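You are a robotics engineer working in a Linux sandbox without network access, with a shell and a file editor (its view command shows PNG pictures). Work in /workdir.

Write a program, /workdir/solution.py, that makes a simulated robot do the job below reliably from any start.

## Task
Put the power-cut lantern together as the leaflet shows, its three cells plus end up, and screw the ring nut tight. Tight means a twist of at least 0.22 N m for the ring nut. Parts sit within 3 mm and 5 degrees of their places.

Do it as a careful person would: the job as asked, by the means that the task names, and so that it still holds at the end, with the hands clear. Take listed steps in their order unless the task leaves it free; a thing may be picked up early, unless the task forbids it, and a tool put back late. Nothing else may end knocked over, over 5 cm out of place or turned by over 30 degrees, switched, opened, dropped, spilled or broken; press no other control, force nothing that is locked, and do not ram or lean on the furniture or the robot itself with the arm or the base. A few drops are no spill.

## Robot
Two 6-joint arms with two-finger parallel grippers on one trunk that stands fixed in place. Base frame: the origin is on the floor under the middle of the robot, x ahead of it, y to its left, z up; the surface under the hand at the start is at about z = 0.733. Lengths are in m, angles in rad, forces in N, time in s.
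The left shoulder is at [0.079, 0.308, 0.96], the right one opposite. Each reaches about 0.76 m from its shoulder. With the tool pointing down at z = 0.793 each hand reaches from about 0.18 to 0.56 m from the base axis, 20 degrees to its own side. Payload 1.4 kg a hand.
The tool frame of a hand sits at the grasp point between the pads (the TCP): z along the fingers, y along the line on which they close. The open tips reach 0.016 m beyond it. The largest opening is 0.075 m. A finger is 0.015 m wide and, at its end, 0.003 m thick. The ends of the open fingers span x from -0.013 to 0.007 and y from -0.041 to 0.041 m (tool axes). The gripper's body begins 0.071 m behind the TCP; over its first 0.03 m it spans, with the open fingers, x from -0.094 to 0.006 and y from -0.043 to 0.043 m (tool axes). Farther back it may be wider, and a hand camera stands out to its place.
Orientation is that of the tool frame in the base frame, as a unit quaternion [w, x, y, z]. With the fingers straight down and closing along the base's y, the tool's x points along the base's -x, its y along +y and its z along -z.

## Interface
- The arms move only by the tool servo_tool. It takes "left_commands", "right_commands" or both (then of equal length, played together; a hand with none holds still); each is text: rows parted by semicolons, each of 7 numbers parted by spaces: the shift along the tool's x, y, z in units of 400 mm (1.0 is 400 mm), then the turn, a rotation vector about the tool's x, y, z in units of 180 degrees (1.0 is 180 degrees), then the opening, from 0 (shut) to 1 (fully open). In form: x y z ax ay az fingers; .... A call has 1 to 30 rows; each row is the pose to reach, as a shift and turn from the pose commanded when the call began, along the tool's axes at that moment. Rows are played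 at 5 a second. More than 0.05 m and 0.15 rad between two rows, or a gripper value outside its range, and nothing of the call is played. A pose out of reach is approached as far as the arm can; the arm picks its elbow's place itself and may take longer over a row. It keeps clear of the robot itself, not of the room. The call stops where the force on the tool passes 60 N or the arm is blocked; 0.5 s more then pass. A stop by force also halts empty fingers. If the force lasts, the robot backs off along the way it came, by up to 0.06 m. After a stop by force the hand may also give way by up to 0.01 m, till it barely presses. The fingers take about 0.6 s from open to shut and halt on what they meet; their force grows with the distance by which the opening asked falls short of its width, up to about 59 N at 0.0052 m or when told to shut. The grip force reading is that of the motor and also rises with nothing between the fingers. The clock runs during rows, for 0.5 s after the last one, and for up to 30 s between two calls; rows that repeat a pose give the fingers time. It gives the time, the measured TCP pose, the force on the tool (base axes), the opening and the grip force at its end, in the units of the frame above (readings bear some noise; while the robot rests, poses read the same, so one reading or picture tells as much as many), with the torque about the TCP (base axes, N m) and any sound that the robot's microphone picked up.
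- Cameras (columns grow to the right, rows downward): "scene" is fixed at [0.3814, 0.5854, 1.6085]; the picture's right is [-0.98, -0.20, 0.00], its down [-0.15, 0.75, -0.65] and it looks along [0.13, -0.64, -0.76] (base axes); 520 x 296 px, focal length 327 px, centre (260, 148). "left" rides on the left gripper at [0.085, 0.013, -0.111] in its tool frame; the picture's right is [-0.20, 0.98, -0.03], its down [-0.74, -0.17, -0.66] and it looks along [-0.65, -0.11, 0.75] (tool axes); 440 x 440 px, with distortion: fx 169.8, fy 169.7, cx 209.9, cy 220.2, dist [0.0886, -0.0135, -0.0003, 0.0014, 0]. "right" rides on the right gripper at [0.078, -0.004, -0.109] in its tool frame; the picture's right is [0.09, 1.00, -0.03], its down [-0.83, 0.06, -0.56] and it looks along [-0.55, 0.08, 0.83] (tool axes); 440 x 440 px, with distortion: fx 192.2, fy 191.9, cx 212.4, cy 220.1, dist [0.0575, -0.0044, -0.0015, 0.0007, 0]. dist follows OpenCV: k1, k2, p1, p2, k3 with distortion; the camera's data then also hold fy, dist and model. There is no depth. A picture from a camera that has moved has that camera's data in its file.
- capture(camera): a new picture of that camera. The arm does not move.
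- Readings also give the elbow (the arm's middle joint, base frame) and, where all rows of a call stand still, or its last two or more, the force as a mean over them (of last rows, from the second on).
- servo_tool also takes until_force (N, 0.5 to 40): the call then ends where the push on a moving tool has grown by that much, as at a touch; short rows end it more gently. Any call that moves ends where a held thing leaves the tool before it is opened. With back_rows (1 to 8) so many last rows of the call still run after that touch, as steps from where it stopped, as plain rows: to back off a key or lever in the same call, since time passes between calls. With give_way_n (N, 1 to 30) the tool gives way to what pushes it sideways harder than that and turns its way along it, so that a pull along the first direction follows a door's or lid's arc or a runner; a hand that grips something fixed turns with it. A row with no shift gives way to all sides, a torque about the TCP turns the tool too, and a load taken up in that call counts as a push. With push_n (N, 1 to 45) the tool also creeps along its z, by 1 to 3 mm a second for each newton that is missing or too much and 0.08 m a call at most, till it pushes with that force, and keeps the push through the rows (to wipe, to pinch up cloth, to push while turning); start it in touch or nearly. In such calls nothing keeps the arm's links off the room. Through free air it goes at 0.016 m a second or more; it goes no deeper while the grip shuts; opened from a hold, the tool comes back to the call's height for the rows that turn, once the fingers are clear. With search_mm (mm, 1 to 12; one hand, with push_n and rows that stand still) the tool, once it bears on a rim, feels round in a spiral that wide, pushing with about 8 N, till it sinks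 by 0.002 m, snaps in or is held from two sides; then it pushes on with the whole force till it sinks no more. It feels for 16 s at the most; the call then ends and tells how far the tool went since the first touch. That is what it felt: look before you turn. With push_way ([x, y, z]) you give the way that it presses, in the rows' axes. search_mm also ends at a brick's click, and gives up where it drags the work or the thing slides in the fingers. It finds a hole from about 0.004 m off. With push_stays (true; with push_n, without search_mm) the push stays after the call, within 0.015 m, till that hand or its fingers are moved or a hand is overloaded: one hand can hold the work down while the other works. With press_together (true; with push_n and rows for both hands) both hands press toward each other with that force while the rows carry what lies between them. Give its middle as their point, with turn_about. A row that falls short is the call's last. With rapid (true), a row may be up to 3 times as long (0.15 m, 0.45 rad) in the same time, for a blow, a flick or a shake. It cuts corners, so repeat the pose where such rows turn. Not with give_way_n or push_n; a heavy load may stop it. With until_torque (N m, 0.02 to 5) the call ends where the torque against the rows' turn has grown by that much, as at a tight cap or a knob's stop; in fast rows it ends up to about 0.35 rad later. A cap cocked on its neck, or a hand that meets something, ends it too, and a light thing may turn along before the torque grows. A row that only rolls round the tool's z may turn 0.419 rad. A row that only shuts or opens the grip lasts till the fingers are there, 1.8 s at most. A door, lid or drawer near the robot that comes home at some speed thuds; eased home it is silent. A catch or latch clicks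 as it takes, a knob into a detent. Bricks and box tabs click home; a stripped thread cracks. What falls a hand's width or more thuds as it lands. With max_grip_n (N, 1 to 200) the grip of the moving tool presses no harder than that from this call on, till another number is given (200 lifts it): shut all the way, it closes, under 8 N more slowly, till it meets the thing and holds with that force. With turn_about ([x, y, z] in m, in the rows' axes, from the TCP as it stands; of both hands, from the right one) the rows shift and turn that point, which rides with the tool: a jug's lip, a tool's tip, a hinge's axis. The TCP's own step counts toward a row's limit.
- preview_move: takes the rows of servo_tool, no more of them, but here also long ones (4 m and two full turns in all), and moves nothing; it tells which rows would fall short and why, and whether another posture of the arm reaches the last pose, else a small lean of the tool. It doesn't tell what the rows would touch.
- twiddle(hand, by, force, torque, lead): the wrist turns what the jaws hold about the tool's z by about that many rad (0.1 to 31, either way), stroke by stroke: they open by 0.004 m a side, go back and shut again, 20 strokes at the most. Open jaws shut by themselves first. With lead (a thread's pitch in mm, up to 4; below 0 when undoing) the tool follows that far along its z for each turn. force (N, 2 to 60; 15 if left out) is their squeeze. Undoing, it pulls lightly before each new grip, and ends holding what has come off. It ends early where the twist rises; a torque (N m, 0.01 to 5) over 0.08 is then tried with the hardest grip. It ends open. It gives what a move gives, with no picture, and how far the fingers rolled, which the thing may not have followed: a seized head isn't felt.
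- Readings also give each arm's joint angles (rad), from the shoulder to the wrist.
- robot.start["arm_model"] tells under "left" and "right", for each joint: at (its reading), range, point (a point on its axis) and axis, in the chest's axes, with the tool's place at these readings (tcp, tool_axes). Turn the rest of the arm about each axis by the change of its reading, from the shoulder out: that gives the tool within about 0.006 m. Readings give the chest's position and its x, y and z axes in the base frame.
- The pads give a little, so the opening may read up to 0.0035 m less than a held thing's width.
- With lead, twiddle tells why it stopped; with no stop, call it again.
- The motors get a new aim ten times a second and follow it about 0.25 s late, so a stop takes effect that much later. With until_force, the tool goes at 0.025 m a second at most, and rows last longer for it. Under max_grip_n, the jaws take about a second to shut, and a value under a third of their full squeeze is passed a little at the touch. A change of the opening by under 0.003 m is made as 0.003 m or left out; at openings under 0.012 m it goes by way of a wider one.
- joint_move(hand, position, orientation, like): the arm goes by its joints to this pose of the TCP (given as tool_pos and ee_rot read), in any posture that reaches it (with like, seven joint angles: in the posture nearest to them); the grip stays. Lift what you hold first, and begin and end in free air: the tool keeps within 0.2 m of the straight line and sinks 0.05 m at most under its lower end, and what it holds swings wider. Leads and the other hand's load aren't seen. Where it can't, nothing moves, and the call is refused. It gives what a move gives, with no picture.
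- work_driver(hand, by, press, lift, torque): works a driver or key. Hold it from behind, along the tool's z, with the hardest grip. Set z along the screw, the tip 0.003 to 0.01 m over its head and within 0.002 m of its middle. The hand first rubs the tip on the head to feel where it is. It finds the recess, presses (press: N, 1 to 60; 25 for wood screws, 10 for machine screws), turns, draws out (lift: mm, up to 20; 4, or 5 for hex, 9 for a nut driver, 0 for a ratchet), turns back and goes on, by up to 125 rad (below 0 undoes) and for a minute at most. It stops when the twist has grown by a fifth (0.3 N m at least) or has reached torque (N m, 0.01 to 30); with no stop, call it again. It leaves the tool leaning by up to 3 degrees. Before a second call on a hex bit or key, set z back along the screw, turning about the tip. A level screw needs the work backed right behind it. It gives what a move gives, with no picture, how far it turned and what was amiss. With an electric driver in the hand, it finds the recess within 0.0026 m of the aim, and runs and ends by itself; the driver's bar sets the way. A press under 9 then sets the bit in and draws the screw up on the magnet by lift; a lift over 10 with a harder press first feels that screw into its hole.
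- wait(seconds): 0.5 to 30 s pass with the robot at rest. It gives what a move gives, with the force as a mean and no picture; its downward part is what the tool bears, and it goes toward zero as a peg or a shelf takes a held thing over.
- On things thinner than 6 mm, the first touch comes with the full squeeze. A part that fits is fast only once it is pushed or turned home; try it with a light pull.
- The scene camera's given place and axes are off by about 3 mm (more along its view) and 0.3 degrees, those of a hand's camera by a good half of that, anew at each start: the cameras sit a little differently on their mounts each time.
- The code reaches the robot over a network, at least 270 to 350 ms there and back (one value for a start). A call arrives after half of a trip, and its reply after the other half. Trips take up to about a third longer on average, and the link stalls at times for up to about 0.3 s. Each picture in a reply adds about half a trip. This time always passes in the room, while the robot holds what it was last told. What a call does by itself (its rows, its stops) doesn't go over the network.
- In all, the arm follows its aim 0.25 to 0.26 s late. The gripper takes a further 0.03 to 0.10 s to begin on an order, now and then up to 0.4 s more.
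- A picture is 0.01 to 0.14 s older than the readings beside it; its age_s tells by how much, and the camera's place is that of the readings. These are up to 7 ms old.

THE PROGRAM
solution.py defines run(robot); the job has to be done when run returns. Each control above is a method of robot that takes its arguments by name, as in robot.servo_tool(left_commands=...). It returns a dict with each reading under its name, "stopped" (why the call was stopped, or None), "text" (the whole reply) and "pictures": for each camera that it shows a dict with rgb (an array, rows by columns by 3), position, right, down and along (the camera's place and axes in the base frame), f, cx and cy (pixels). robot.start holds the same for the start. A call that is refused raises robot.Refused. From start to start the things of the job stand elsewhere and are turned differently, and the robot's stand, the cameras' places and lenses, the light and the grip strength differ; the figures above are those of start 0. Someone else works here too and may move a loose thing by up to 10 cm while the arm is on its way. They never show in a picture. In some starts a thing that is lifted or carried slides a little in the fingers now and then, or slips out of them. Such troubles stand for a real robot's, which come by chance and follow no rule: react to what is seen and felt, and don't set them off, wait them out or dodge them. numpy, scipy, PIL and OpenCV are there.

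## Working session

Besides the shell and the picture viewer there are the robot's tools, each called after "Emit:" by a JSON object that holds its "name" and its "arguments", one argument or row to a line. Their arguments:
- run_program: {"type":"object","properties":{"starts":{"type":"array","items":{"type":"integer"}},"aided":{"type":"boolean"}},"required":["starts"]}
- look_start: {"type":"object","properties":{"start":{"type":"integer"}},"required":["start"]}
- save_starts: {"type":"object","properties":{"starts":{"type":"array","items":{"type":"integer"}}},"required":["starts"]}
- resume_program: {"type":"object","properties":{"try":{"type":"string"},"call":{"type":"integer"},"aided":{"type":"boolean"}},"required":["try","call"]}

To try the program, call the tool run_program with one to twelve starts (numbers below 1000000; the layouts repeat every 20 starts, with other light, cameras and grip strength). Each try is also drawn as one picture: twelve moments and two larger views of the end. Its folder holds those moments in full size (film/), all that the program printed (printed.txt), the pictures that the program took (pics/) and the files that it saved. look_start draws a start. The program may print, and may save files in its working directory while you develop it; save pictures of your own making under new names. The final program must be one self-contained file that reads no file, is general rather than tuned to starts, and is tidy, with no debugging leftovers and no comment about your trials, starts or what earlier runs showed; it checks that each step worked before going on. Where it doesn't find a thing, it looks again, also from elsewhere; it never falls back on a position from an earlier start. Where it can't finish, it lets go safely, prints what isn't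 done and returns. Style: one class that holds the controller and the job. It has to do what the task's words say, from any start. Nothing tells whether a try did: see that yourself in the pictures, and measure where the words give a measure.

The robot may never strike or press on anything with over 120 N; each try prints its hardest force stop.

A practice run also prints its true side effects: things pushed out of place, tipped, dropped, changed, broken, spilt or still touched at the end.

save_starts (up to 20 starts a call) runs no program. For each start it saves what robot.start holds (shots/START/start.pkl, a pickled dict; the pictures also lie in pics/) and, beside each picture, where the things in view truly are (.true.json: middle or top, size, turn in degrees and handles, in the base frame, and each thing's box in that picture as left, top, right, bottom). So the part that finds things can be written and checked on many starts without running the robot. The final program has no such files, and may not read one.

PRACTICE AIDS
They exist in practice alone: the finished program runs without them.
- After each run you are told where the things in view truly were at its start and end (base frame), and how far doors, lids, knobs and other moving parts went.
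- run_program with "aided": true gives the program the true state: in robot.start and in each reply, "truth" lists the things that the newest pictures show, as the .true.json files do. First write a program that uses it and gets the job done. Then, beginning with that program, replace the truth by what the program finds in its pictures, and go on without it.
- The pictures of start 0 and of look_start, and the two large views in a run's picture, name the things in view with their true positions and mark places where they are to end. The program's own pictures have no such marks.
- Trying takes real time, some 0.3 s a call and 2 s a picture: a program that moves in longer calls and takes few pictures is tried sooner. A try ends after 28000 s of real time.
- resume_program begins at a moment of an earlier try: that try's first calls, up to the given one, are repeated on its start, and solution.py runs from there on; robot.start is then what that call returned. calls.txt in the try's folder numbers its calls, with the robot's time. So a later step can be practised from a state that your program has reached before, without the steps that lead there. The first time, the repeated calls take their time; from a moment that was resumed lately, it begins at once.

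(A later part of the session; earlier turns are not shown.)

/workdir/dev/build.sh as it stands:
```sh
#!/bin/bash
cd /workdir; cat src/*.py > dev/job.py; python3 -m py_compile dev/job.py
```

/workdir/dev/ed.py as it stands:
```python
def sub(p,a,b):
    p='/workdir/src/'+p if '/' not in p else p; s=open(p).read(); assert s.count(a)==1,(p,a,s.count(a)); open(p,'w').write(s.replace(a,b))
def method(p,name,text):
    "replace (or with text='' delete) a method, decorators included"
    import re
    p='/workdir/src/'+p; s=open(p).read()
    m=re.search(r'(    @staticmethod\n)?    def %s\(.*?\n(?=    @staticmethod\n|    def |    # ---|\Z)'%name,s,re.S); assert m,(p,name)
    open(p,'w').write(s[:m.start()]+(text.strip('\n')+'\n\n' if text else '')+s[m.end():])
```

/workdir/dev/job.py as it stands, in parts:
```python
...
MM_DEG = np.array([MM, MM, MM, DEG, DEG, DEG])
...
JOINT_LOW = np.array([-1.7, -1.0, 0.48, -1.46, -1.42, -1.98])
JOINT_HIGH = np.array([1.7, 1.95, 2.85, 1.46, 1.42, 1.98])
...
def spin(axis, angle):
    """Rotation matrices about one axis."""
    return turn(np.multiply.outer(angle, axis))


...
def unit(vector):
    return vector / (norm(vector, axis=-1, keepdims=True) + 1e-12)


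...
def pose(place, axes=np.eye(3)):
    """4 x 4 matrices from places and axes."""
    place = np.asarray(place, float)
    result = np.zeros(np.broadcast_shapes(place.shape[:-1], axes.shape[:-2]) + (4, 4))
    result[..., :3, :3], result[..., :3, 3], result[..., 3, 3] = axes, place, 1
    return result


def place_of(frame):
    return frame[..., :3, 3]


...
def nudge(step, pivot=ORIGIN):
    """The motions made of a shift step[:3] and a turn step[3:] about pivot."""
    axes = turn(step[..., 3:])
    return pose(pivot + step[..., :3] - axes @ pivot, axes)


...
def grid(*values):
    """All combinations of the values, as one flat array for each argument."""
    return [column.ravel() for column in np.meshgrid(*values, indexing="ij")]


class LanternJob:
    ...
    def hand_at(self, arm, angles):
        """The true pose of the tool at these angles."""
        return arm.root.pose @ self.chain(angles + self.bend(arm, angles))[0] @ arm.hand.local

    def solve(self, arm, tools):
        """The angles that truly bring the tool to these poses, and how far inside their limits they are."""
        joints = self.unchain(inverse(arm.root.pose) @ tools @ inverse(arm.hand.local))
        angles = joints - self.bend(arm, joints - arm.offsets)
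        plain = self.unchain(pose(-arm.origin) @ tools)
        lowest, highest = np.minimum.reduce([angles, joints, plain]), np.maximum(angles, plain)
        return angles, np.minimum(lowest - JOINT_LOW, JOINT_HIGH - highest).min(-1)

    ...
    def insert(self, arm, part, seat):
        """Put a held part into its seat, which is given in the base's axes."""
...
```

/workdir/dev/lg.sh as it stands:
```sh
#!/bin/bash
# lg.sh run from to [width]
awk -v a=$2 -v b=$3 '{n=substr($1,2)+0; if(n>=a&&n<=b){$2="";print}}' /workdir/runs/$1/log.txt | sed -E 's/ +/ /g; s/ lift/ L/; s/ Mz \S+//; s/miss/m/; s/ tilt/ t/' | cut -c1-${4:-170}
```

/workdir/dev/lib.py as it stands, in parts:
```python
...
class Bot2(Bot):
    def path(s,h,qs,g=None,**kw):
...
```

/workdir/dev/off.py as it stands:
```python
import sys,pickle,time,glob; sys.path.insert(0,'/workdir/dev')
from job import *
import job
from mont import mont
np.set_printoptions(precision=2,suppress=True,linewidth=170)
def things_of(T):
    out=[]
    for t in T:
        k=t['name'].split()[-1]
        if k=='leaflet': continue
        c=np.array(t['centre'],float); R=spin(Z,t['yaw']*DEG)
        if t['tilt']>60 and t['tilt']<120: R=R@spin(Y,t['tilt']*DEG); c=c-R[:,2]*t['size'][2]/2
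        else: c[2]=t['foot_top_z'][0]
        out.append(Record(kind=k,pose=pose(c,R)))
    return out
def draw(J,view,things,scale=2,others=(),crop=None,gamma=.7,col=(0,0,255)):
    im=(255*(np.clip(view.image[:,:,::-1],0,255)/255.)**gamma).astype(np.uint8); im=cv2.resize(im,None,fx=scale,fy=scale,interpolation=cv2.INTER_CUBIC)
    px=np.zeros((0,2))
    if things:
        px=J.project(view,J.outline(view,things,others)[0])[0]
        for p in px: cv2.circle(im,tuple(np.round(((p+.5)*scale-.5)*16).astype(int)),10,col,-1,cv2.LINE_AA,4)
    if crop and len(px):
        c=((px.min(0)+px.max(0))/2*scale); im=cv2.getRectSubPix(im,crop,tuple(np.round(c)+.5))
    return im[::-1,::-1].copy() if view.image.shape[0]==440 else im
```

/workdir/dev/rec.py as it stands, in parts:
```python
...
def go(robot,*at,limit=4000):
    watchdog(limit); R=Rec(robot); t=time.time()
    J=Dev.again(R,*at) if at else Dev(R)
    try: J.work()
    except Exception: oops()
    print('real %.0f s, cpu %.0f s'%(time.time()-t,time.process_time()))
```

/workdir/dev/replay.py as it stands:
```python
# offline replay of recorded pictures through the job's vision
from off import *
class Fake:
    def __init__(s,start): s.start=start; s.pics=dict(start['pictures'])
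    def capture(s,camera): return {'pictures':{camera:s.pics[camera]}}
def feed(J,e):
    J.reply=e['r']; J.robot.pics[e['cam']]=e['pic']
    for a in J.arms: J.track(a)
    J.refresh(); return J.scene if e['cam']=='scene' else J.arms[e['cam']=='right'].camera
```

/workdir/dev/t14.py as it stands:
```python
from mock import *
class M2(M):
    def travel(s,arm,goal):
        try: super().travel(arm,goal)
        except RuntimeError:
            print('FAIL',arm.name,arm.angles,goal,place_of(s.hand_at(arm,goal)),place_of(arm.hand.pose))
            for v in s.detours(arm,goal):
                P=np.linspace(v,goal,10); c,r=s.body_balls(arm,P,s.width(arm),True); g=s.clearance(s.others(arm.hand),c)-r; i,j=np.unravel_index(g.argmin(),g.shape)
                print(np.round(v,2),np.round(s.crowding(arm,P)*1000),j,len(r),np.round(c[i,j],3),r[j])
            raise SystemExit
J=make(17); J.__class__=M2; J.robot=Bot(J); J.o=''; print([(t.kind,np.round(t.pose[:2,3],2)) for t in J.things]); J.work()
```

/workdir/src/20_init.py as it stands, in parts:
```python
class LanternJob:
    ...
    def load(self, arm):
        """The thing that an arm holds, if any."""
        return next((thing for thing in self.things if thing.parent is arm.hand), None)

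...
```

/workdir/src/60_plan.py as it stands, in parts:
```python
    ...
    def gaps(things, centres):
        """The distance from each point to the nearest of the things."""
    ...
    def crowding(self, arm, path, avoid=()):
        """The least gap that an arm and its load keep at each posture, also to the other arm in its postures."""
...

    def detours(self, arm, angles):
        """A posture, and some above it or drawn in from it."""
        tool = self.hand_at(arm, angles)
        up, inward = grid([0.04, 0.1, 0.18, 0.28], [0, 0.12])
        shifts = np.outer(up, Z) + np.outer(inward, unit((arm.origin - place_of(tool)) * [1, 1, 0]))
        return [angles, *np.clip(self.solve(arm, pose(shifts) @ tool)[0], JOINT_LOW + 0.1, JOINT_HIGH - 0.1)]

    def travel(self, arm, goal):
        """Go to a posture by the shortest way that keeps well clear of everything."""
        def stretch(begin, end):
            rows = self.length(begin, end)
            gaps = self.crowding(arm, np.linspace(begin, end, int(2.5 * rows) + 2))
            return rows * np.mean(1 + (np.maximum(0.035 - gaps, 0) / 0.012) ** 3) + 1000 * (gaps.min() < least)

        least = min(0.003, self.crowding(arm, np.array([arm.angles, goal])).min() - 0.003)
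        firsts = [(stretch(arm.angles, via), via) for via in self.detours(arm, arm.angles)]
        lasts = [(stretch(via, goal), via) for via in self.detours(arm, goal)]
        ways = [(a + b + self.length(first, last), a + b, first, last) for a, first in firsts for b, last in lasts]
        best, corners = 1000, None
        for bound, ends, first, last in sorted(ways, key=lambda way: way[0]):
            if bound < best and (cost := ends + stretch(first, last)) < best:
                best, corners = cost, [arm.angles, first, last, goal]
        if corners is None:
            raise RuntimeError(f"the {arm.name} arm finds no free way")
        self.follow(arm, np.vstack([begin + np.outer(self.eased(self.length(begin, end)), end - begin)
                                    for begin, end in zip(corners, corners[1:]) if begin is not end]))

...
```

```bash
cd /workdir/dev; cat > /tmp/e.py <<'E'
from ed import *
method('60_plan.py','detours','''
    def detours(self, arm, angles):
        """A posture, and some above it, drawn in from it or beside it."""
        tool = self.hand_at(arm, angles)
        way = unit((arm.origin - place_of(tool)) * [1, 1, 0])
        up, inward = grid([0.04, 0.1, 0.18, 0.28], [0, 0.12])
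        shifts = np.r_[np.outer(up, Z) + np.outer(inward, way), spin(Z, np.arange(4) * np.pi / 2) @ way * 0.06]
        return [angles, *np.clip(self.solve(arm, pose(shifts) @ tool)[0], JOINT_LOW + 0.1, JOINT_HIGH - 0.1)]
''')
sub('60_plan.py',"""            return rows * np.mean(1 + (np.maximum(0.035 - gaps, 0) / 0.012) ** 3) + 1000 * (gaps.min() < least)
""","""            return np.inf if gaps.min() < least else rows * np.mean(1 + (np.maximum(0.035 - gaps, 0) / 0.012) ** 3)
""")
sub('60_plan.py',"best, corners = 1000, None","best, corners = np.inf, None")
E
python3 /tmp/e.py 2>&1 || (cp /tmp/e.py e_.py; python3 e_.py); ./build.sh; (timeout 500 python3 mock.py 16 3 9 & timeout 500 python3 mock.py 17 11 0; wait)
```

```text
Traceback (most recent call last):
  File "/tmp/e.py", line 1, in <module>
    from ed import *
ModuleNotFoundError: No module named 'ed'
16  put-base t561 screw 10 190 OK 336 calls 858 s sim, 14 s
17  put-base [Trying again: the right arm finds no free way.] [Trying again: the right arm finds no free way.] [Trying again: the right arm finds no free way.] [Trying again: the right arm finds no free way.] [Trying again: the right arm finds no free way.] [Trying again: the right arm finds no free way.] [Trying again: the right arm finds no free way.] [Trying again: the right arm finds no free way.] [Trying again: the right arm finds no free way.] [Trying again: the right arm finds no free way.] [Trying again: the right arm finds no free way.] [Trying again: the right arm finds no free way.] [Trying again: the right arm finds no free way.] [Trying again: the right arm finds no free way.] [Trying again: the right arm finds no free way.] [Trying again: the right arm finds no free way.] [Trying again: the right arm finds no free way.] [Trying again: the right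 arm finds no free way.] [Trying again: the right arm finds no free way.] [Trying again: the right arm finds no free way.] [Trying again: the right arm finds no free way.] [Trying again: the right arm finds no free way.] [Trying again: the right arm finds no free way.] put-cell [Not done: fitting the cell, fitting the cell, fitting the ce] 86 calls 149 s sim, 14 s
11  drag t526 screw 60 105 OK 349 calls 869 s sim, 11 s
3  put-base t564 screw 60 94 OK 371 calls 920 s sim, 11 s
0  put-base t556 screw 40 120 OK 346 calls 856 s sim, 15 s
9  put-base drag t569 screw 60 100 OK 374 calls 913 s sim, 20 s
```

```bash
cd /workdir/dev; cat lk.py t12.py; timeout 300 python3 lk.py 024_start6 172 174 178 185
```

```text
# offline re-run of a recorded look: lk.py run n n n ... -> /tmp/a.png (crops round the base / load)
from off import *
def load(run,n):
    st,pic,T=pickle.load(open('/workdir/runs/%s/look%03d.pkl'%(run,n),'rb')); d,cam,a=pickle.loads(st); pic['rgb']=cv2.imdecode(pic['rgb'],1)
    J=LanternJob.__new__(LanternJob); J.__dict__.update(d); J.views=[]; J.sketches={}; J.solids={k:J.read_profile(t) for k,t in PROFILES.items()}
    J.robot=Record(capture=lambda camera:{'pictures':{camera:pic}}); return J,cam,a,T
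def crop(J,v,point,scale=4,size=400,things=None):
    im=draw(J,v,J.things if things is None else things,scale); c=(J.project(v,point)[0]+.5)*scale
    if v.image.shape[0]==440: c=440*scale-c
    return cv2.getRectSubPix(im,(size,size),tuple(np.round(c)+.5))
if __name__=='__main__':
    import os; ims=[]; sc=int(os.environ.get('S',3))
    for n in sys.argv[2:]:
        J,cam,a,T=load(sys.argv[1],int(n)); v=J.look(cam,*a); t=next(filter(J.holder,J.things),a[0] if a else J.things[-1])
        for th in ([None,[]] if os.environ.get('RAW') else [None]):
            im=crop(J,v,place_of(t.pose),sc,things=th); cv2.putText(im,n,(3,14),0,.5,(0,255,255)); ims.append(im)
    mont(ims,min(4,len(ims)),'/tmp/a.png')
# offline first survey on recorded runs
from replay import *
from rec import errors
def survey(run,verbose=False):
    d=pickle.load(open(f'/workdir/runs/{run}/data.pkl','rb')); J=LanternJob(Fake(d['start'])); n=0; t0=time.time()
    if verbose:
        P=J.polish
        def polish(v,k,w,o):
            r=P(v,k,w,o); print('   ',k,J.middle(r),'%.2f'%r.likeness,r.pose[2,2]<.5,np.array([J.judge([x],r,o)[0] for x in v])); return r
        J.polish=polish
    for nm,k,r in d['log']:
        if nm!='capture':
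            J.reply=r; [J.track(a) for a in J.arms]; J.refresh(); continue
        c=k['camera']; J.robot.pics[c]=r['pictures'][c]; v=J.look(J.scene if c=='scene' else J.arms[c=='right'].camera); n+=1
        if n==1: J.discover(SEARCH_ORDER[:4],.35,False); J.fit(v)
        if n in(7,9): J.discover(SEARCH_ORDER,.25,False)
        if n==9: break
    print(run,errors(J,d['start']['truth']),'%.0fs'%(time.time()-t0)); return J
if __name__=='__main__':
    for r in sys.argv[1:]: J=survey(r,len(sys.argv)==2)
    if len(sys.argv)==2: mont([draw(J,v,J.things,1) for v in J.views],3,'/tmp/a.png')
```

```bash
cd /workdir/dev; rm -f e_.py; timeout 300 python3 t14.py | cut -c1-200; ls ../runs | grep ^011
```

```text
[('base', array([ 0.55, -0.16])), ('cell', array([ 0.55, -0.06])), ('cell', array([0.41, 0.22])), ('cell', array([0.69, 0.02])), ('housing', array([0.6 , 0.06])), ('tower', array([0.49, 0.28])), ('glo
FAIL right [ 0.73  1.06  1.07  0.85 -0.68 -1.8 ] [ 0.53  1.06  0.84  1.26 -0.7  -1.52] [ 0.56 -0.17  0.89] [ 0.54 -0.05  0.83]
[ 0.53  1.06  0.84  1.26 -0.7  -1.52] [4. 4. 4. 4. 4. 4. 4. 4. 4. 4.] 66 127 [ 0.53 -0.17  0.91] 0.007
[ 0.53  1.05  0.7   1.36 -0.7  -1.52] [-3. -4. -3. -2. -2. -1.  0.  2.  3.  4.] 54 127 [ 0.54 -0.16  0.92] 0.0035
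[ 0.61  0.53  1.61  1.1  -0.69 -1.41] [83. 67. 51. 36. 21.  7. -5.  3.  5.  4.] 57 127 [ 0.54 -0.16  0.92] 0.005
[ 0.53  1.17  0.58  1.36 -0.7  -1.52] [-1. -4. -6. -7. -7. -7. -4. -2.  1.  4.] 66 127 [ 0.54 -0.16  0.92] 0.007
[ 0.61  0.48  1.45  1.31 -0.69 -1.41] [91. 74. 58. 43. 30. 13. -1.  3.  5.  4.] 37 127 [ 0.54 -0.16  0.92] 0.0025
[ 0.53  1.03  0.58  1.36 -0.7  -1.52] [31. 26. 17.  9.  3. -2. -5. -3.  0.  4.] 60 127 [ 0.54 -0.16  0.92] 0.005
[ 0.61  0.49  1.11  1.36 -0.69 -1.41] [102.  82.  62.  41.  21.   1.  -4.  -0.   4.   4.] 121 127 [ 0.54 -0.17  0.91] 0.012
[ 0.53  0.89  0.58  1.36 -0.7  -1.52] [74. 59. 45. 32. 24. 18.  1. -4. -1.  4.] 54 127 [ 0.54 -0.16  0.92] 0.0035
[ 0.61  0.77  0.58  1.36 -0.69 -1.41] [121. 107.  84.  61.  40.  21.  13.  -2.  -2.   4.] 40 127 [ 0.54 -0.16  0.92] 0.0025
[ 0.56  0.79  1.35  1.06 -0.7  -1.47] [19. 11.  4. -3. -5.  1.  6.  6.  7.  4.] 57 127 [ 0.54 -0.16  0.91] 0.005
[ 0.41  0.94  1.07  1.06 -0.7  -1.67] [-14.  -7.  -5.  -4.   0.   6.   7.   6.   5.   4.] 95 127 [ 0.54 -0.16  0.92] 0.014
[ 0.5   1.38  0.58  1.36 -0.7  -1.56] [-12. -12.  -6.  -2.  -1.  -0.   1.   2.   3.   4.] 121 127 [ 0.56 -0.2   0.76] 0.012
[ 0.64  1.37  0.58  1.36 -0.69 -1.38] [-12. -12.  -3.   1.  -2.  -3.  -3.  -0.   2.   4.] 121 127 [ 0.53 -0.13  0.76] 0.012
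011_start1
011_start11
011_start12
011_start13
011_start16
011_start18
011_start2
011_start3
011_start4
011_start5
011_start8
011_start9
```

View /tmp/a.png

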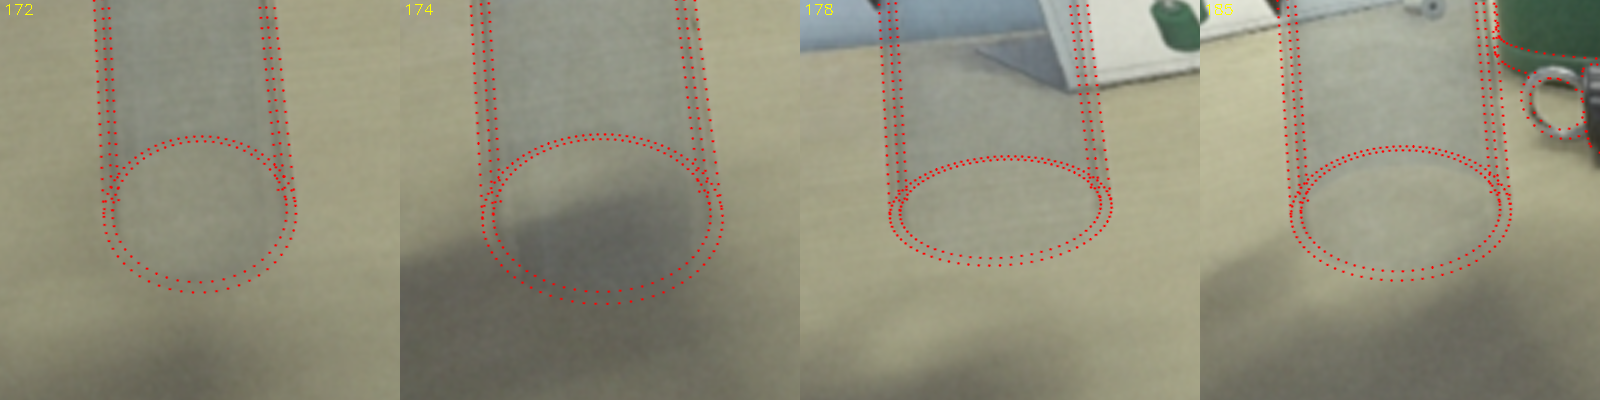

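```bash
cd /workdir/dev; python3 - <<'E'
from ed import *
method('60_plan.py','detours','''
    def detours(self, arm, angles):
        """A posture, some above it or drawn in from it, and the two that are reached most freely of many near it."""
        tool = self.hand_at(arm, angles)
        up, inward = grid([0.04, 0.1, 0.18, 0.28], [0, 0.12])
        shifts = np.outer(up, Z) + np.outer(inward, unit((arm.origin - place_of(tool)) * [1, 1, 0]))
        tools = np.r_[pose(shifts) @ tool, tool @ nudge(self.random.normal(0, [35, 35, 35, 7, 7, 7] * MM_DEG, (100, 6)))]
        vias = np.clip(self.solve(arm, tools)[0], JOINT_LOW + 0.1, JOINT_HIGH - 0.1)
        gaps = self.crowding(arm, np.vstack(np.linspace(angles, vias, 9))).reshape(9, -1)
        return [angles, *vias[:len(up)], *vias[np.argsort(self.unease(gaps).sum(0))[:2]]]

    @staticmethod
    def unease(gaps):
        """How many times a step counts that leaves only such a gap."""
        return 1 + (np.maximum(0.035 - gaps, 0) / 0.012) ** 3 + 100 * (gaps < 0.003)
''')
sub('60_plan.py',"rows * np.mean(1 + (np.maximum(0.035 - gaps, 0) / 0.012) ** 3)","rows * self.unease(gaps).mean()")
E
./build.sh; (timeout 500 python3 mock.py 16 3 & timeout 500 python3 mock.py 17 11; wait) | cut -c1-400
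```

```text
16  put-base t559 screw 10 185 OK 337 calls 856 s sim, 19 s
17  put-base put-housing t583 screw 30 120 OK 361 calls 882 s sim, 19 s
11  drag t527 screw 60 105 OK 349 calls 869 s sim, 14 s
3  put-base t572 screw 60 94 OK 371 calls 928 s sim, 16 s
```

```bash
cd /workdir/dev; (timeout 550 python3 t12.py 011_start1 011_start11 011_start12 011_start13 011_start16 011_start18 & timeout 550 python3 t12.py 011_start2 011_start3 011_start4 011_start5 011_start8 011_start9; wait) 2>&1 | cut -c1-250
```

```text
011_start2 hou -10 3 -2 | bas -10 3 -2 | hoo -10 2 -2 | cel -11 2 -2 | cel -11 3 -2 | cel -9 3 -2 | nut -11 2 -2 | tow -9 4 -2 | glo -10 3 -2 missing [] 23s
011_start3 hou 7 -7 1 | bas 7 -7 1 | hoo 5 -7 1 | cel 6 -6 1 | cel 6 -6 1 | cel 5 -8 1 | nut 7 -7 1 | tow 6 -6 1 | glo 7 -5 1 missing [] 20s
011_start4 hou -7 2 -0 | bas -8 0 -0 | cel -7 1 -0 | cel -9 -1 -0 | hoo -7 -2 -0 | cel -8 -0 -0 | nut -8 -0 -0 | tow -8 1 -0 | glo -7 1 -0 missing [] 17s
011_start5 hou 3 1 3 | hoo 4 1 3 | cel 3 1 3 | cel 4 2 3 | cel 3 2 3 | bas 3 2 3 | nut 3 1 3 | tow 3 1 3 | glo 2 1 3 missing [] 19s
011_start8 hou -6 7 1 | hoo -5 7 1 | cel -5 7 1 | cel -5 7 1 | cel -5 6 1 | bas -5 6 1 | nut -4 6 1 | tow -4 5 1 | glo -6 8 1 missing [] 23s
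011_start9 hou 0 12 -2 | bas 1 11 -2 | hoo 2 11 -2 | cel -1 12 -2 | cel 1 10 -2 | cel 0 12 -2 | nut -0 11 -2 | tow 0 12 -2 | glo -0 13 -2 missing [] 18s
011_start1 hou -5 9 -0 | hoo -5 7 -0 | cel -5 9 -0 | cel -5 8 -0 | cel -5 8 -0 | bas -3 8 -0 | nut -6 7 -0 | tow -5 6 -0 | glo -6 6 -0 missing [] 33s
011_start11 bas 3 -3 -2 | hoo 3 -4 -2 | cel 3 -2 -2 | cel 3 -3 -2 | hou 3 -2 -2 | cel 3 -2 -2 | nut 1 -2 -2 | tow 4 -2 -2 | glo 2 -2 -2 missing [] 21s
011_start12 hou 1 7 0 | bas 1 6 0 | hoo 1 6 0 | cel 1 7 0 | cel 0 8 0 | cel 1 7 0 | nut 1 6 0 | tow -0 6 0 | glo -1 6 0 missing [] 22s
011_start13 hou 1 1 -2 | bas 2 -1 -2 | hoo 0 -0 -2 | cel 1 1 -2 | cel 1 -1 -2 | cel 2 -1 -2 | nut 1 -1 -2 | tow 0 1 -2 | glo -0 3 -2 missing [] 21s
011_start16 hou 2 -4 -1 | bas 1 -5 -1 | hoo -0 -6 -1 | cel 3 -5 -1 | cel 3 -3 -1 | cel 1 -5 -1 | nut 0 -4 -1 | tow 2 -4 -1 | glo -1 -5 -1 missing [] 23s
011_start18 hou 2 7 -2 | bas 2 6 -2 | hoo 2 5 -2 | cel 1 4 -2 | cel 1 7 -2 | cel 1 6 -2 | nut -0 4 -2 | tow 1 5 -2 | glo 1 4 -2 missing [] 16s
```

```bash
cd /workdir; dev/build.sh; grep -c unease dev/job.py; cat > solution.py <<'E'
import sys; sys.path.insert(0,'/workdir/dev')
from rec import go
def run(robot): go(robot,limit=4200)
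E
grep -n "def watchdog" -A8 dev/lib.py; rm -rf old/src_ctx5; cp -r src old/src_ctx5; df -h /workdir | tail -1
```

```text
3
94:def watchdog(seconds):
95-    import threading,os,sys,faulthandler
96-    def end():
97-        print('WATCHDOG',flush=True); faulthandler.dump_traceback(file=open('watchdog.txt','w')); os._exit(1)
98-    t=threading.Timer(seconds,end); t.daemon=True; t.start()
/dev/vda        252G  4.4G   77G   6% /
```

Emit:
{"name": "run_program", "arguments": {
  "starts": [3,10,14,15,17,19],
  "aided": true
}}

```text
start 3: the program ran to its end; ended at 1762 s after 571 calls; force stops 0; side effects: none; picture: runs/025_start3/film.png
truly, at the start (base frame, m): lantern base middle [0.65, -0.084, 0.812], turned 132.0 degrees; dry cell middle [0.445, -0.18, 0.751], turned 128.0 degrees; dry cell middle [0.354, -0.009, 0.751], turned 35.0 degrees; dry cell middle [0.617, -0.337, 0.751], turned 33.0 degrees; battery housing middle [0.472, 0.02, 0.759], turned -78.0 degrees; light tower middle [0.69, -0.183, 0.745], turned -34.0 degrees; lantern globe middle [0.482, 0.129, 0.754], turned -153.0 degrees; lantern hood middle [0.688, -0.434, 0.734], turned 12.0 degrees; ring nut middle [0.538, -0.146, 0.734], turned -31.0 degrees
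truly, at the end (base frame, m): lantern base middle [0.533, -0.271, 0.812], turned 84.0 degrees; battery housing middle [0.533, -0.272, 0.775], turned -121.0 degrees; light tower middle [0.533, -0.272, 0.839], turned -19.0 degrees; lantern globe middle [0.533, -0.271, 0.836], turned 159.0 degrees; lantern hood middle [0.533, -0.271, 0.878], turned 19.0 degrees; ring nut middle [0.533, -0.271, 0.915], turned 171.0 degrees
Trying again: stopped in row 9 (right hand): the held thing left the tool; the commanded pose is now the measured one.
Trying again: stopped in row 8 (right hand): the held thing left the tool; the commanded pose is now the measured one.
Trying again: the nut isn't seen in its place.
Trying again: the nut is nowhere to be seen.
Trying again: the nut is nowhere to be seen.
Trying again: the nut is nowhere to be seen.
Trying again: the nut is nowhere to be seen.
Trying again: the nut is nowhere to be seen.
Trying again: the nut is nowhere to be seen.
Trying again: the nut is nowhere to be seen.
Trying again: the nut is nowhere to be seen.
Trying again: the nut is nowhere to be seen.
Trying again: the nut is nowhere to be seen.
Trying again: the nut is nowhere to be seen.
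Trying again: the nut is nowhere to be seen.
Trying again: the nut is nowhere to be seen.
Not done: fitting the nut, tightening the nut.
real 1667 s, cpu 513 s

start 10: the program ran to its end; ended at 1233 s after 501 calls; force stops 0; side effects: none; picture: runs/025_start10/film.png
truly, at the start (base frame, m): lantern base middle [0.597, 0.088, 0.816], turned 139.0 degrees; dry cell middle [0.406, 0.019, 0.755], turned 14.0 degrees; dry cell middle [0.514, -0.104, 0.755], turned -52.0 degrees; dry cell middle [0.678, -0.226, 0.755], turned -106.0 degrees; battery housing middle [0.489, 0.233, 0.763], turned 149.0 degrees; light tower middle [0.358, 0.197, 0.749], turned 178.0 degrees; lantern globe middle [0.294, 0.062, 0.758], turned -155.0 degrees; lantern hood middle [0.669, -0.078, 0.738], turned -14.0 degrees; ring nut middle [0.565, -0.193, 0.738], turned 114.0 degrees
truly, at the end (base frame, m): lantern base middle [0.548, -0.021, 0.816], turned 51.0 degrees; battery housing middle [0.548, -0.021, 0.779], turned 79.0 degrees; light tower middle [0.549, -0.021, 0.843], turned 66.0 degrees; lantern globe middle [0.548, -0.021, 0.84], turned 96.0 degrees; lantern hood middle [0.548, -0.021, 0.882], turned -25.0 degrees; ring nut middle [0.548, -0.021, 0.915], turned 166.0 degrees
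Trying again: a pose is beyond the left arm's reach.
Trying again: the cell doesn't go in.
Trying again: stopped in row 7 (right hand): the arm was blocked; the commanded pose is now the measured one.
Trying again: stopped in row 5 (right hand): the arm was blocked; the commanded pose is now the measured one.
The lantern is put together and its nut is tight.
real 1618 s, cpu 66 s

start 14: the program crashed; ended at 2380 s after 308 calls; force stops 0; side effects: ln cell0 is still touched; ln base is still touched; picture: runs/025_start14/film.png
truly, at the start (base frame, m): lantern base middle [0.567, -0.018, 0.817], turned -177.0 degrees; dry cell middle [0.411, -0.077, 0.755], turned 12.0 degrees; dry cell middle [0.427, 0.306, 0.755], turned 38.0 degrees; dry cell middle [0.443, -0.224, 0.755], turned -61.0 degrees; battery housing middle [0.531, 0.143, 0.764], turned -88.0 degrees; light tower middle [0.396, 0.166, 0.75], turned -38.0 degrees; lantern globe middle [0.357, -0.143, 0.759], turned -143.0 degrees; lantern hood middle [0.561, -0.21, 0.739], turned -146.0 degrees; ring nut middle [0.465, -0.298, 0.739], turned 63.0 degrees
truly, at the end (base frame, m): lantern base middle [0.414, 0.113, 0.828], turned 165.0 degrees; dry cell middle [0.43, 0.067, 0.845], turned -27.0 degrees; dry cell middle [0.427, 0.306, 0.755], turned 38.0 degrees; dry cell middle [0.443, -0.224, 0.755], turned -61.0 degrees; battery housing middle [0.531, 0.143, 0.764], turned -88.0 degrees; light tower middle [0.397, 0.167, 0.75], turned -38.0 degrees; lantern globe middle [0.357, -0.143, 0.759], turned -143.0 degrees; lantern hood middle [0.561, -0.21, 0.739], turned -146.0 degrees; ring nut middle [0.465, -0.298, 0.739], turned 63.0 degrees; leaflet middle [0.761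, 0.157, 0.857], turned -72.0 degrees
Trying again: the base isn't where it was.
Trying again: the base is nowhere to be seen.
Trying again: the base is nowhere to be seen.
Trying again: the base is nowhere to be seen.
Trying again: the base is nowhere to be seen.
Trying again: the base is nowhere to be seen.
Trying again: the base is nowhere to be seen.
Trying again: the base is nowhere to be seen.
Trying again: the base is nowhere to be seen.
Trying again: the base is nowhere to be seen.
Trying again: the base is nowhere to be seen.
Trying again: the base is nowhere to be seen.
Trying again: the base is nowhere to be seen.
Trying again: the base is nowhere to be seen.
Trying again: the base is nowhere to be seen.
Trying again: the base is nowhere to be seen.
Trying again: the base is nowhere to be seen.
Trying again: the base is nowhere to be seen.
Trying again: the base is nowhere to be seen.
Trying again: the base is nowhere to be seen.
WATCHDOG

start 15: the program ran to its end; ended at 1139 s after 466 calls; force stops 0; side effects: none; picture: runs/025_start15/film.png
truly, at the start (base frame, m): lantern base middle [0.63, -0.027, 0.814], turned -89.0 degrees; dry cell middle [0.445, -0.318, 0.752], turned -5.0 degrees; dry cell middle [0.471, 0.098, 0.752], turned -92.0 degrees; dry cell middle [0.517, -0.44, 0.752], turned -34.0 degrees; battery housing middle [0.401, -0.068, 0.761], turned -163.0 degrees; light tower middle [0.39, 0.22, 0.747], turned -50.0 degrees; lantern globe middle [0.409, -0.176, 0.756], turned -158.0 degrees; lantern hood middle [0.589, -0.25, 0.736], turned 153.0 degrees; ring nut middle [0.609, -0.377, 0.736], turned -139.0 degrees
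truly, at the end (base frame, m): lantern base middle [0.532, -0.048, 0.814], turned -77.0 degrees; battery housing middle [0.532, -0.048, 0.777], turned -164.0 degrees; light tower middle [0.532, -0.048, 0.841], turned -127.0 degrees; lantern globe middle [0.532, -0.048, 0.838], turned -156.0 degrees; lantern hood middle [0.532, -0.048, 0.88], turned 140.0 degrees; ring nut middle [0.532, -0.048, 0.912], turned -163.0 degrees
Trying again: a pose is beyond the right arm's reach.
Trying again: a pose is beyond the right arm's reach.
Trying again: a pose is beyond the right arm's reach.
Trying again: a pose is beyond the right arm's reach.
Trying again: a pose is beyond the right arm's reach.
Trying again: stopped in row 7 (right hand): the arm was blocked; the commanded pose is now the measured one.
The lantern is put together and its nut is tight.
real 1439 s, cpu 61 s

start 17: the program ran to its end; ended at 489 s after 192 calls; force stops 0; side effects: none; picture: runs/025_start17/film.png
truly, at the start (base frame, m): lantern base middle [0.546, -0.157, 0.831], turned -26.0 degrees; dry cell middle [0.55, -0.057, 0.77], turned -158.0 degrees; dry cell middle [0.413, 0.225, 0.77], turned 58.0 degrees; dry cell middle [0.693, 0.023, 0.77], turned 127.0 degrees; battery housing middle [0.596, 0.063, 0.778], turned 86.0 degrees; light tower middle [0.487, 0.276, 0.764], turned 176.0 degrees; lantern globe middle [0.482, 0.127, 0.773], turned 13.0 degrees; lantern hood middle [0.439, 0.023, 0.753], turned -71.0 degrees; ring nut middle [0.457, -0.084, 0.753], turned 69.0 degrees
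truly, at the end (base frame, m): lantern base middle [0.584, -0.091, 0.831], turned -36.0 degrees; dry cell middle [0.601, -0.069, 0.786], turned 128.0 degrees; dry cell middle [0.595, -0.116, 0.786], turned 17.0 degrees; dry cell middle [0.693, 0.023, 0.77], turned 127.0 degrees; battery housing middle [0.596, 0.063, 0.778], turned 86.0 degrees; light tower middle [0.487, 0.276, 0.764], turned 176.0 degrees; lantern globe middle [0.482, 0.127, 0.773], turned 13.0 degrees; lantern hood middle [0.439, 0.023, 0.753], turned -71.0 degrees; ring nut middle [0.457, -0.084, 0.753], turned 69.0 degrees
Trying again: the cell isn't where it was.
Trying again: the right arm finds no free way.
Trying again: the right arm finds no free way.
Trying again: the cell is out of reach.
Trying again: the cell is out of reach.
Trying again: the cell is out of reach.
Trying again: the cell is out of reach.
Trying again: the cell is out of reach.
Trying again: the cell is out of reach.
Trying again: the cell is out of reach.
Trying again: the cell is out of reach.
Trying again: the cell is out of reach.
Trying again: the cell is out of reach.
Trying again: the cell is out of reach.
Trying again: the cell is out of reach.
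Trying again: the cell is out of reach.
Trying again: the cell is out of reach.
Trying again: the cell is out of reach.
Trying again: the cell is out of reach.
Not done: fitting the cell, fitting the housing, fitting the tower, fitting the globe, fitting the hood, fitting the nut, tightening the nut.
real 407 s, cpu 93 s

start 19: the program ran to its end; ended at 1656 s after 639 calls; force stops 0; side effects: none; picture: runs/025_start19/film.png
truly, at the start (base frame, m): lantern base middle [0.674, 0.109, 0.818], turned 149.0 degrees; dry cell middle [0.542, 0.269, 0.757], turned -39.0 degrees; dry cell middle [0.591, 0.239, 0.757], turned -15.0 degrees; dry cell middle [0.48, 0.214, 0.757], turned 37.0 degrees; battery housing middle [0.513, 0.356, 0.765], turned -4.0 degrees; light tower middle [0.628, 0.417, 0.751], turned -83.0 degrees; lantern globe middle [0.503, 0.026, 0.76], turned -158.0 degrees; lantern hood middle [0.764, -0.124, 0.74], turned -158.0 degrees; ring nut middle [0.38, 0.336, 0.74], turned 123.0 degrees
truly, at the end (base frame, m): lantern base middle [0.548, 0.129, 0.818], turned -172.0 degrees; battery housing middle [0.548, 0.128, 0.781], turned -3.0 degrees; light tower middle [0.548, 0.128, 0.845], turned -120.0 degrees; lantern globe middle [0.548, 0.128, 0.842], turned -175.0 degrees; lantern hood middle [0.548, 0.128, 0.884], turned -165.0 degrees; ring nut middle [0.548, 0.129, 0.917], turned 147.0 degrees
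The lantern is put together and its nut is tight.
real 1745 s, cpu 99 s
```

```bash
cd /workdir; grep -nE "PICK|PUT|INSERT|SEATED|TRACE|SCREW|MISHAP|SURVEY|DRAG|!!" runs/025_start14/log.txt | head -12 | cut -c1-200; dev/lg.sh 025_start14 20 75 190 | head -70
```

```text
31:#19 t60 PICK base right angle 45 [ 0.568  -0.0205  0.7461]
42:#29 t90 PUT base right [0.42   0.04   0.7261] [0. 0. 1.]
51:#37 t105 PICK cell left angle 50 [ 0.4083 -0.0806  0.7564]
61:#47 t131 INSERT cell left
64:#50 t140 MISHAP the base isn't where it was advance > insert > check
68:#53 t146 SURVEY [('base', 2)] []
87:#62 t211 MISHAP the base is nowhere to be seen advance > survey
91:#65 t246 SURVEY [] ['base', 'tower']
110:#74 t325 MISHAP the base is nowhere to be seen advance > survey
114:#77 t360 SURVEY [] ['base', 'tower']
131:#87 t441 MISHAP the base is nowhere to be seen advance > survey
135:#90 t449 SURVEY [] ['base']
#20 l travel park m -0.9 -0.2 -1.4 L 0.00 w 75.0 Fz 3
#21 r travel pick m -1.1 0.6 -1.2 L 0.00 w 35.9 Fz -1
#22 look right fix -1.0 1.5 -2.3 [ ba*83 ] CATCH table
#23 r slide pick m -2.0 2.3 -2.9 L 0.00 w 35.9 Fz 2
#24 look right fix 0.1 0.5 -0.0 [ ba*83 ]
#25 r slide settle m -1.9 0.1 -1.0 L 0.00 w 35.9 Fz 1
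#26 r slide settle m 0.2 -0.3 0.1 L 0.00 w 35.9 Fz -0
#27 grip 5.7
#28 r slide hoist m -3.8 -2.6 -12.6 L 4.30 w 5.7 Fz -8
#29 look right fix -4.9 1.1 -2.1 [ ba*84 ] CATCH table
#29 PUT base right [0.42 0.04 0.7261] [0. 0. 1.]
#30 r travel bring m -1.2 -1.3 -5.4 L 4.72 w 5.7 Fz -5
#31 look right fix 0.4 -1.2 -0.7 [ ba*82 ]
#32 r slide put_down m -1.8 1.1 -0.1 L 5.07 w 5.7 Fz -3
#33 look right fix 1.0 -0.7 -0.1 [ ba*84 ]
#34 r slide put_down m 0.4 1.2 5.3 L 5.07 w 5.7 Fz 0
#36 r slide release m -1.5 1.8 1.7 L 0.00 w 35.7 Fz -4
#37 look right fix -0.2 0.3 0.7 [ ba*85 ]
#37 STEP
#37 PICK cell left angle 50 [ 0.4083 -0.0806 0.7564]
#38 r travel park m -1.4 -0.6 0.7 L 0.00 w 35.7 Fz -2
#40 l travel pick m 1.0 -0.3 0.9 L 0.00 w 55.0 Fz 2
#41 look left fix -0.0 0.0 -2.4 [ ce*79 ba-4 ] CATCH table
#42 l slide pick m -0.2 0.4 -0.4 L 0.00 w 55.0 Fz 2
#43 look left fix 0.3 -0.6 -0.3 [ ce*67 ba6 ]
#44 l slide settle m 0.0 0.2 0.6 L 0.00 w 55.0 Fz 2
#45 grip 31.9
#46 l slide hoist m 0.6 -0.1 -1.4 L 1.00 w 31.9 Fz -4
#47 look left fix -1.5 1.1 -1.4 [ ba2 ce*82 ] CATCH table
#47 INSERT cell left
#49 l travel bring m -1.2 -0.9 2.3 L 0.92 w 31.9 Fz 0 rel -0.4 -1.2 83.5 t -0.1 0.4
#50 look left fix -1.6 -1.5 1.8 rel 20.4 -9.9 85.4 t -0.5 0.6 true 29 -70 93 [ ba*8 ce*70 ] CATCH table CATCH base -5 4 -2/0 0 38
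#50 MISHAP the base isn't where it was advance > insert > check
#51 grip 31.9
#52 l slide hoist m 2.8 -1.6 2.1 L 1.00 w 31.9 Fz 4
#53 STEP
#53 SURVEY [('base', 2)] []
#54 r travel look_about m 1.0 0.9 1.3 L 0.00 w 47.7 Fz -3
#55 look right fix -0.3 0.7 0.2 [ ba1 ]
#56 look scene fix 0.3 0.0 0.3 [ to8 ba0 ]
#57 r travel look_about m 0.3 0.9 -0.6 L 0.00 w 47.7 Fz -2
#58 look right fix -1.1 0.4 0.6 [ ce80 ]
#58 search base False 0.08 [0.3913 0.1355 0.7461] [0. 0. 1.]
#58 search tower False 0.21 [0.4541 0.339 0.7511] [0. 0. 1.]
#58 search tower True 0.22 [0.4485 0.1973 0.7376] [-0.8287 0.5597 0. ]
#59 r travel look_about m 2.2 1.2 0.4 L 0.00 w 47.7 Fz 2
#60 look right fix 0.6 0.0 0.3 [ ce61 ]
#60 search base False 0.12 [0.3748 0.1514 0.7461] [0. 0. 1.]
#60 search tower False 0.21 [ 0.4322 -0.317 0.7511] [0. 0. 1.]
#60 search tower True 0.19 [ 0.7963 -0.0523 0.7376] [-0.9032 -0.4292 0. ]
#61 r travel look_about m 1.0 -0.2 -0.2 L 0.00 w 47.7 Fz 2
#62 look right fix -0.8 0.3 0.3 [ ]
#62 search base False 0.11 [0.3694 0.1445 0.7461] [0. 0. 1.]
#62 search tower False 0.21 [ 0.4323 -0.317 0.7511] [0. 0. 1.]
#62 search tower True 0.16 [0.4445 0.5411 0.7376] [ 0.9995 -0.0321 0. ]
#62 MISHAP the base is nowhere to be seen advance > survey
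#63 grip 31.9
#64 l slide hoist m -0.1 0.0 1.1 L 1.00 w 31.9 Fz 3
#65 STEP
#65 SURVEY [] ['base', 'tower']
#66 r travel look_about m 0.7 0.8 0.7 L 0.00 w 59.6 Fz 2
#67 look right fix -0.3 0.3 0.6 [ ]
#68 look scene fix 0.1 -0.0 0.2 [ ce66 ]
#69 r travel look_about m -0.9 -1.6 0.0 L 0.00 w 59.6 Fz -3
#70 look right fix -1.1 0.0 0.1 [ ce77 ]
#70 search base False 0.12 [0.356 0.1461 0.7461] [0. 0. 1.]
#70 search tower False 0.17 [ 0.4319 -0.2008 0.7511] [0. 0. 1.]
#70 search tower True 0.18 [ 0.785 -0.0564 0.7376] [-0.8596 -0.511 0. ]
#71 r travel look_about m 1.7 0.6 0.3 L 0.00 w 59.6 Fz 2
#72 look right fix 0.7 -0.1 0.5 [ ce68 ]
```

View /workdir/runs/025_start14/film.png

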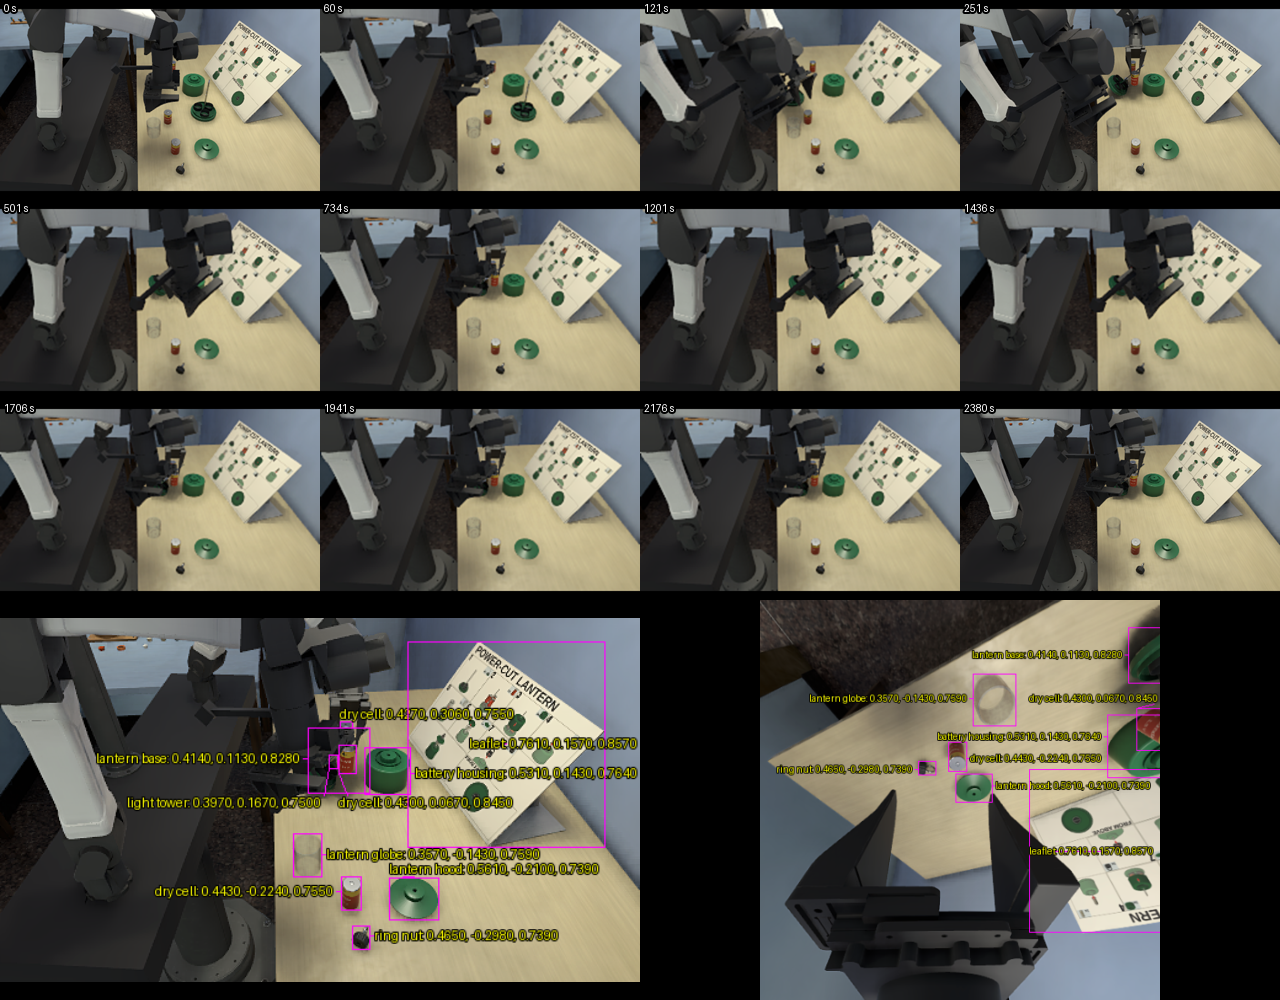

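```bash
cd /workdir/dev; cat > tr.py <<'E'
# tr.py run [from to]: changes of the true places between the looks
import pickle,sys,glob,numpy as np
run=sys.argv[1]; a,b=(map(int,sys.argv[2:4]) if len(sys.argv)>2 else (0,9999)); last={}
for f in sorted(glob.glob('/workdir/runs/%s/look*.pkl'%run)):
    n=int(f[-7:-4]); T=pickle.load(open(f,'rb'))[2]
    for t in T:
        c=np.array(t['centre']); L=last.setdefault(t['name'],[])
        if not any(np.abs(c-x).max()<.004 for x in L):
            L.append(c)
            if a<=n<=b and n>18: print(n,t['name'].split()[-1],t['centre'],'yaw',t['yaw'],'tilt',t['tilt'])
E
python3 tr.py 025_start14 0 70; python3 mont.py 4 0.9 0 ../runs/025_start14/v0{37,41,43,50}.jpg 2>&1 | tail -1; sed -n 1,20p mont.py
```

```text
29 base [0.56, -0.021, 0.841] yaw -177.0 tilt 2
31 base [0.422, 0.04, 0.846] yaw -144.0 tilt 1
33 base [0.421, 0.043, 0.824] yaw -144.0 tilt 1
37 base [0.423, 0.044, 0.817] yaw -144.0 tilt 0
41 base [0.335, 0.063, 0.817] yaw -144.0 tilt 0
47 cell [0.412, -0.076, 0.793] yaw 13.0 tilt 0
50 base [0.409, 0.111, 0.827] yaw 157.0 tilt 42
50 cell [0.433, 0.068, 0.856] yaw -31.0 tilt 2
60 cell [0.436, 0.067, 0.852] yaw -31.0 tilt 2
ValueError: not enough values to unpack (expected 4, got 1)
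import sys,cv2,numpy as np,glob,os
def mont(ims,cols,out,scale=1):
    h=max(i.shape[0] for i in ims); w=max(i.shape[1] for i in ims)
    rows=(len(ims)+cols-1)//cols; M=np.zeros((rows*h,cols*w,3),np.uint8)
    for k,i in enumerate(ims): M[k//cols*h:k//cols*h+i.shape[0],k%cols*w:k%cols*w+i.shape[1]]=i
    if scale!=1: M=cv2.resize(M,None,fx=scale,fy=scale,interpolation=cv2.INTER_CUBIC if scale>1 else cv2.INTER_AREA)
    cv2.imwrite(out,M)
if __name__=='__main__':
    # mont.py cols scale crop(x0,y0,x1,y1|-) files...
    cols=int(sys.argv[1]); sc=float(sys.argv[2]); crop=sys.argv[3]; ims=[]
    for f in sys.argv[4:]:
        i=cv2.imread(f)
        if f.endswith('_left.png') or f.endswith('_right.png'): i=i[::-1,::-1].copy()
        if crop!='-':
            x0,y0,x1,y1=map(int,crop.split(',')); i=i[y0:y1,x0:x1]
        g=float(os.environ.get('G',1)); i=(255*(i/255.)**g).astype(np.uint8)
        i=cv2.resize(i,None,fx=sc,fy=sc,interpolation=cv2.INTER_CUBIC if sc>=1 else cv2.INTER_AREA)
        cv2.putText(i,os.path.basename(f)[:-4],(3,12),0,0.4,(0,255,255),1); ims.append(i)
    mont(ims,cols,'/tmp/a.png')
```

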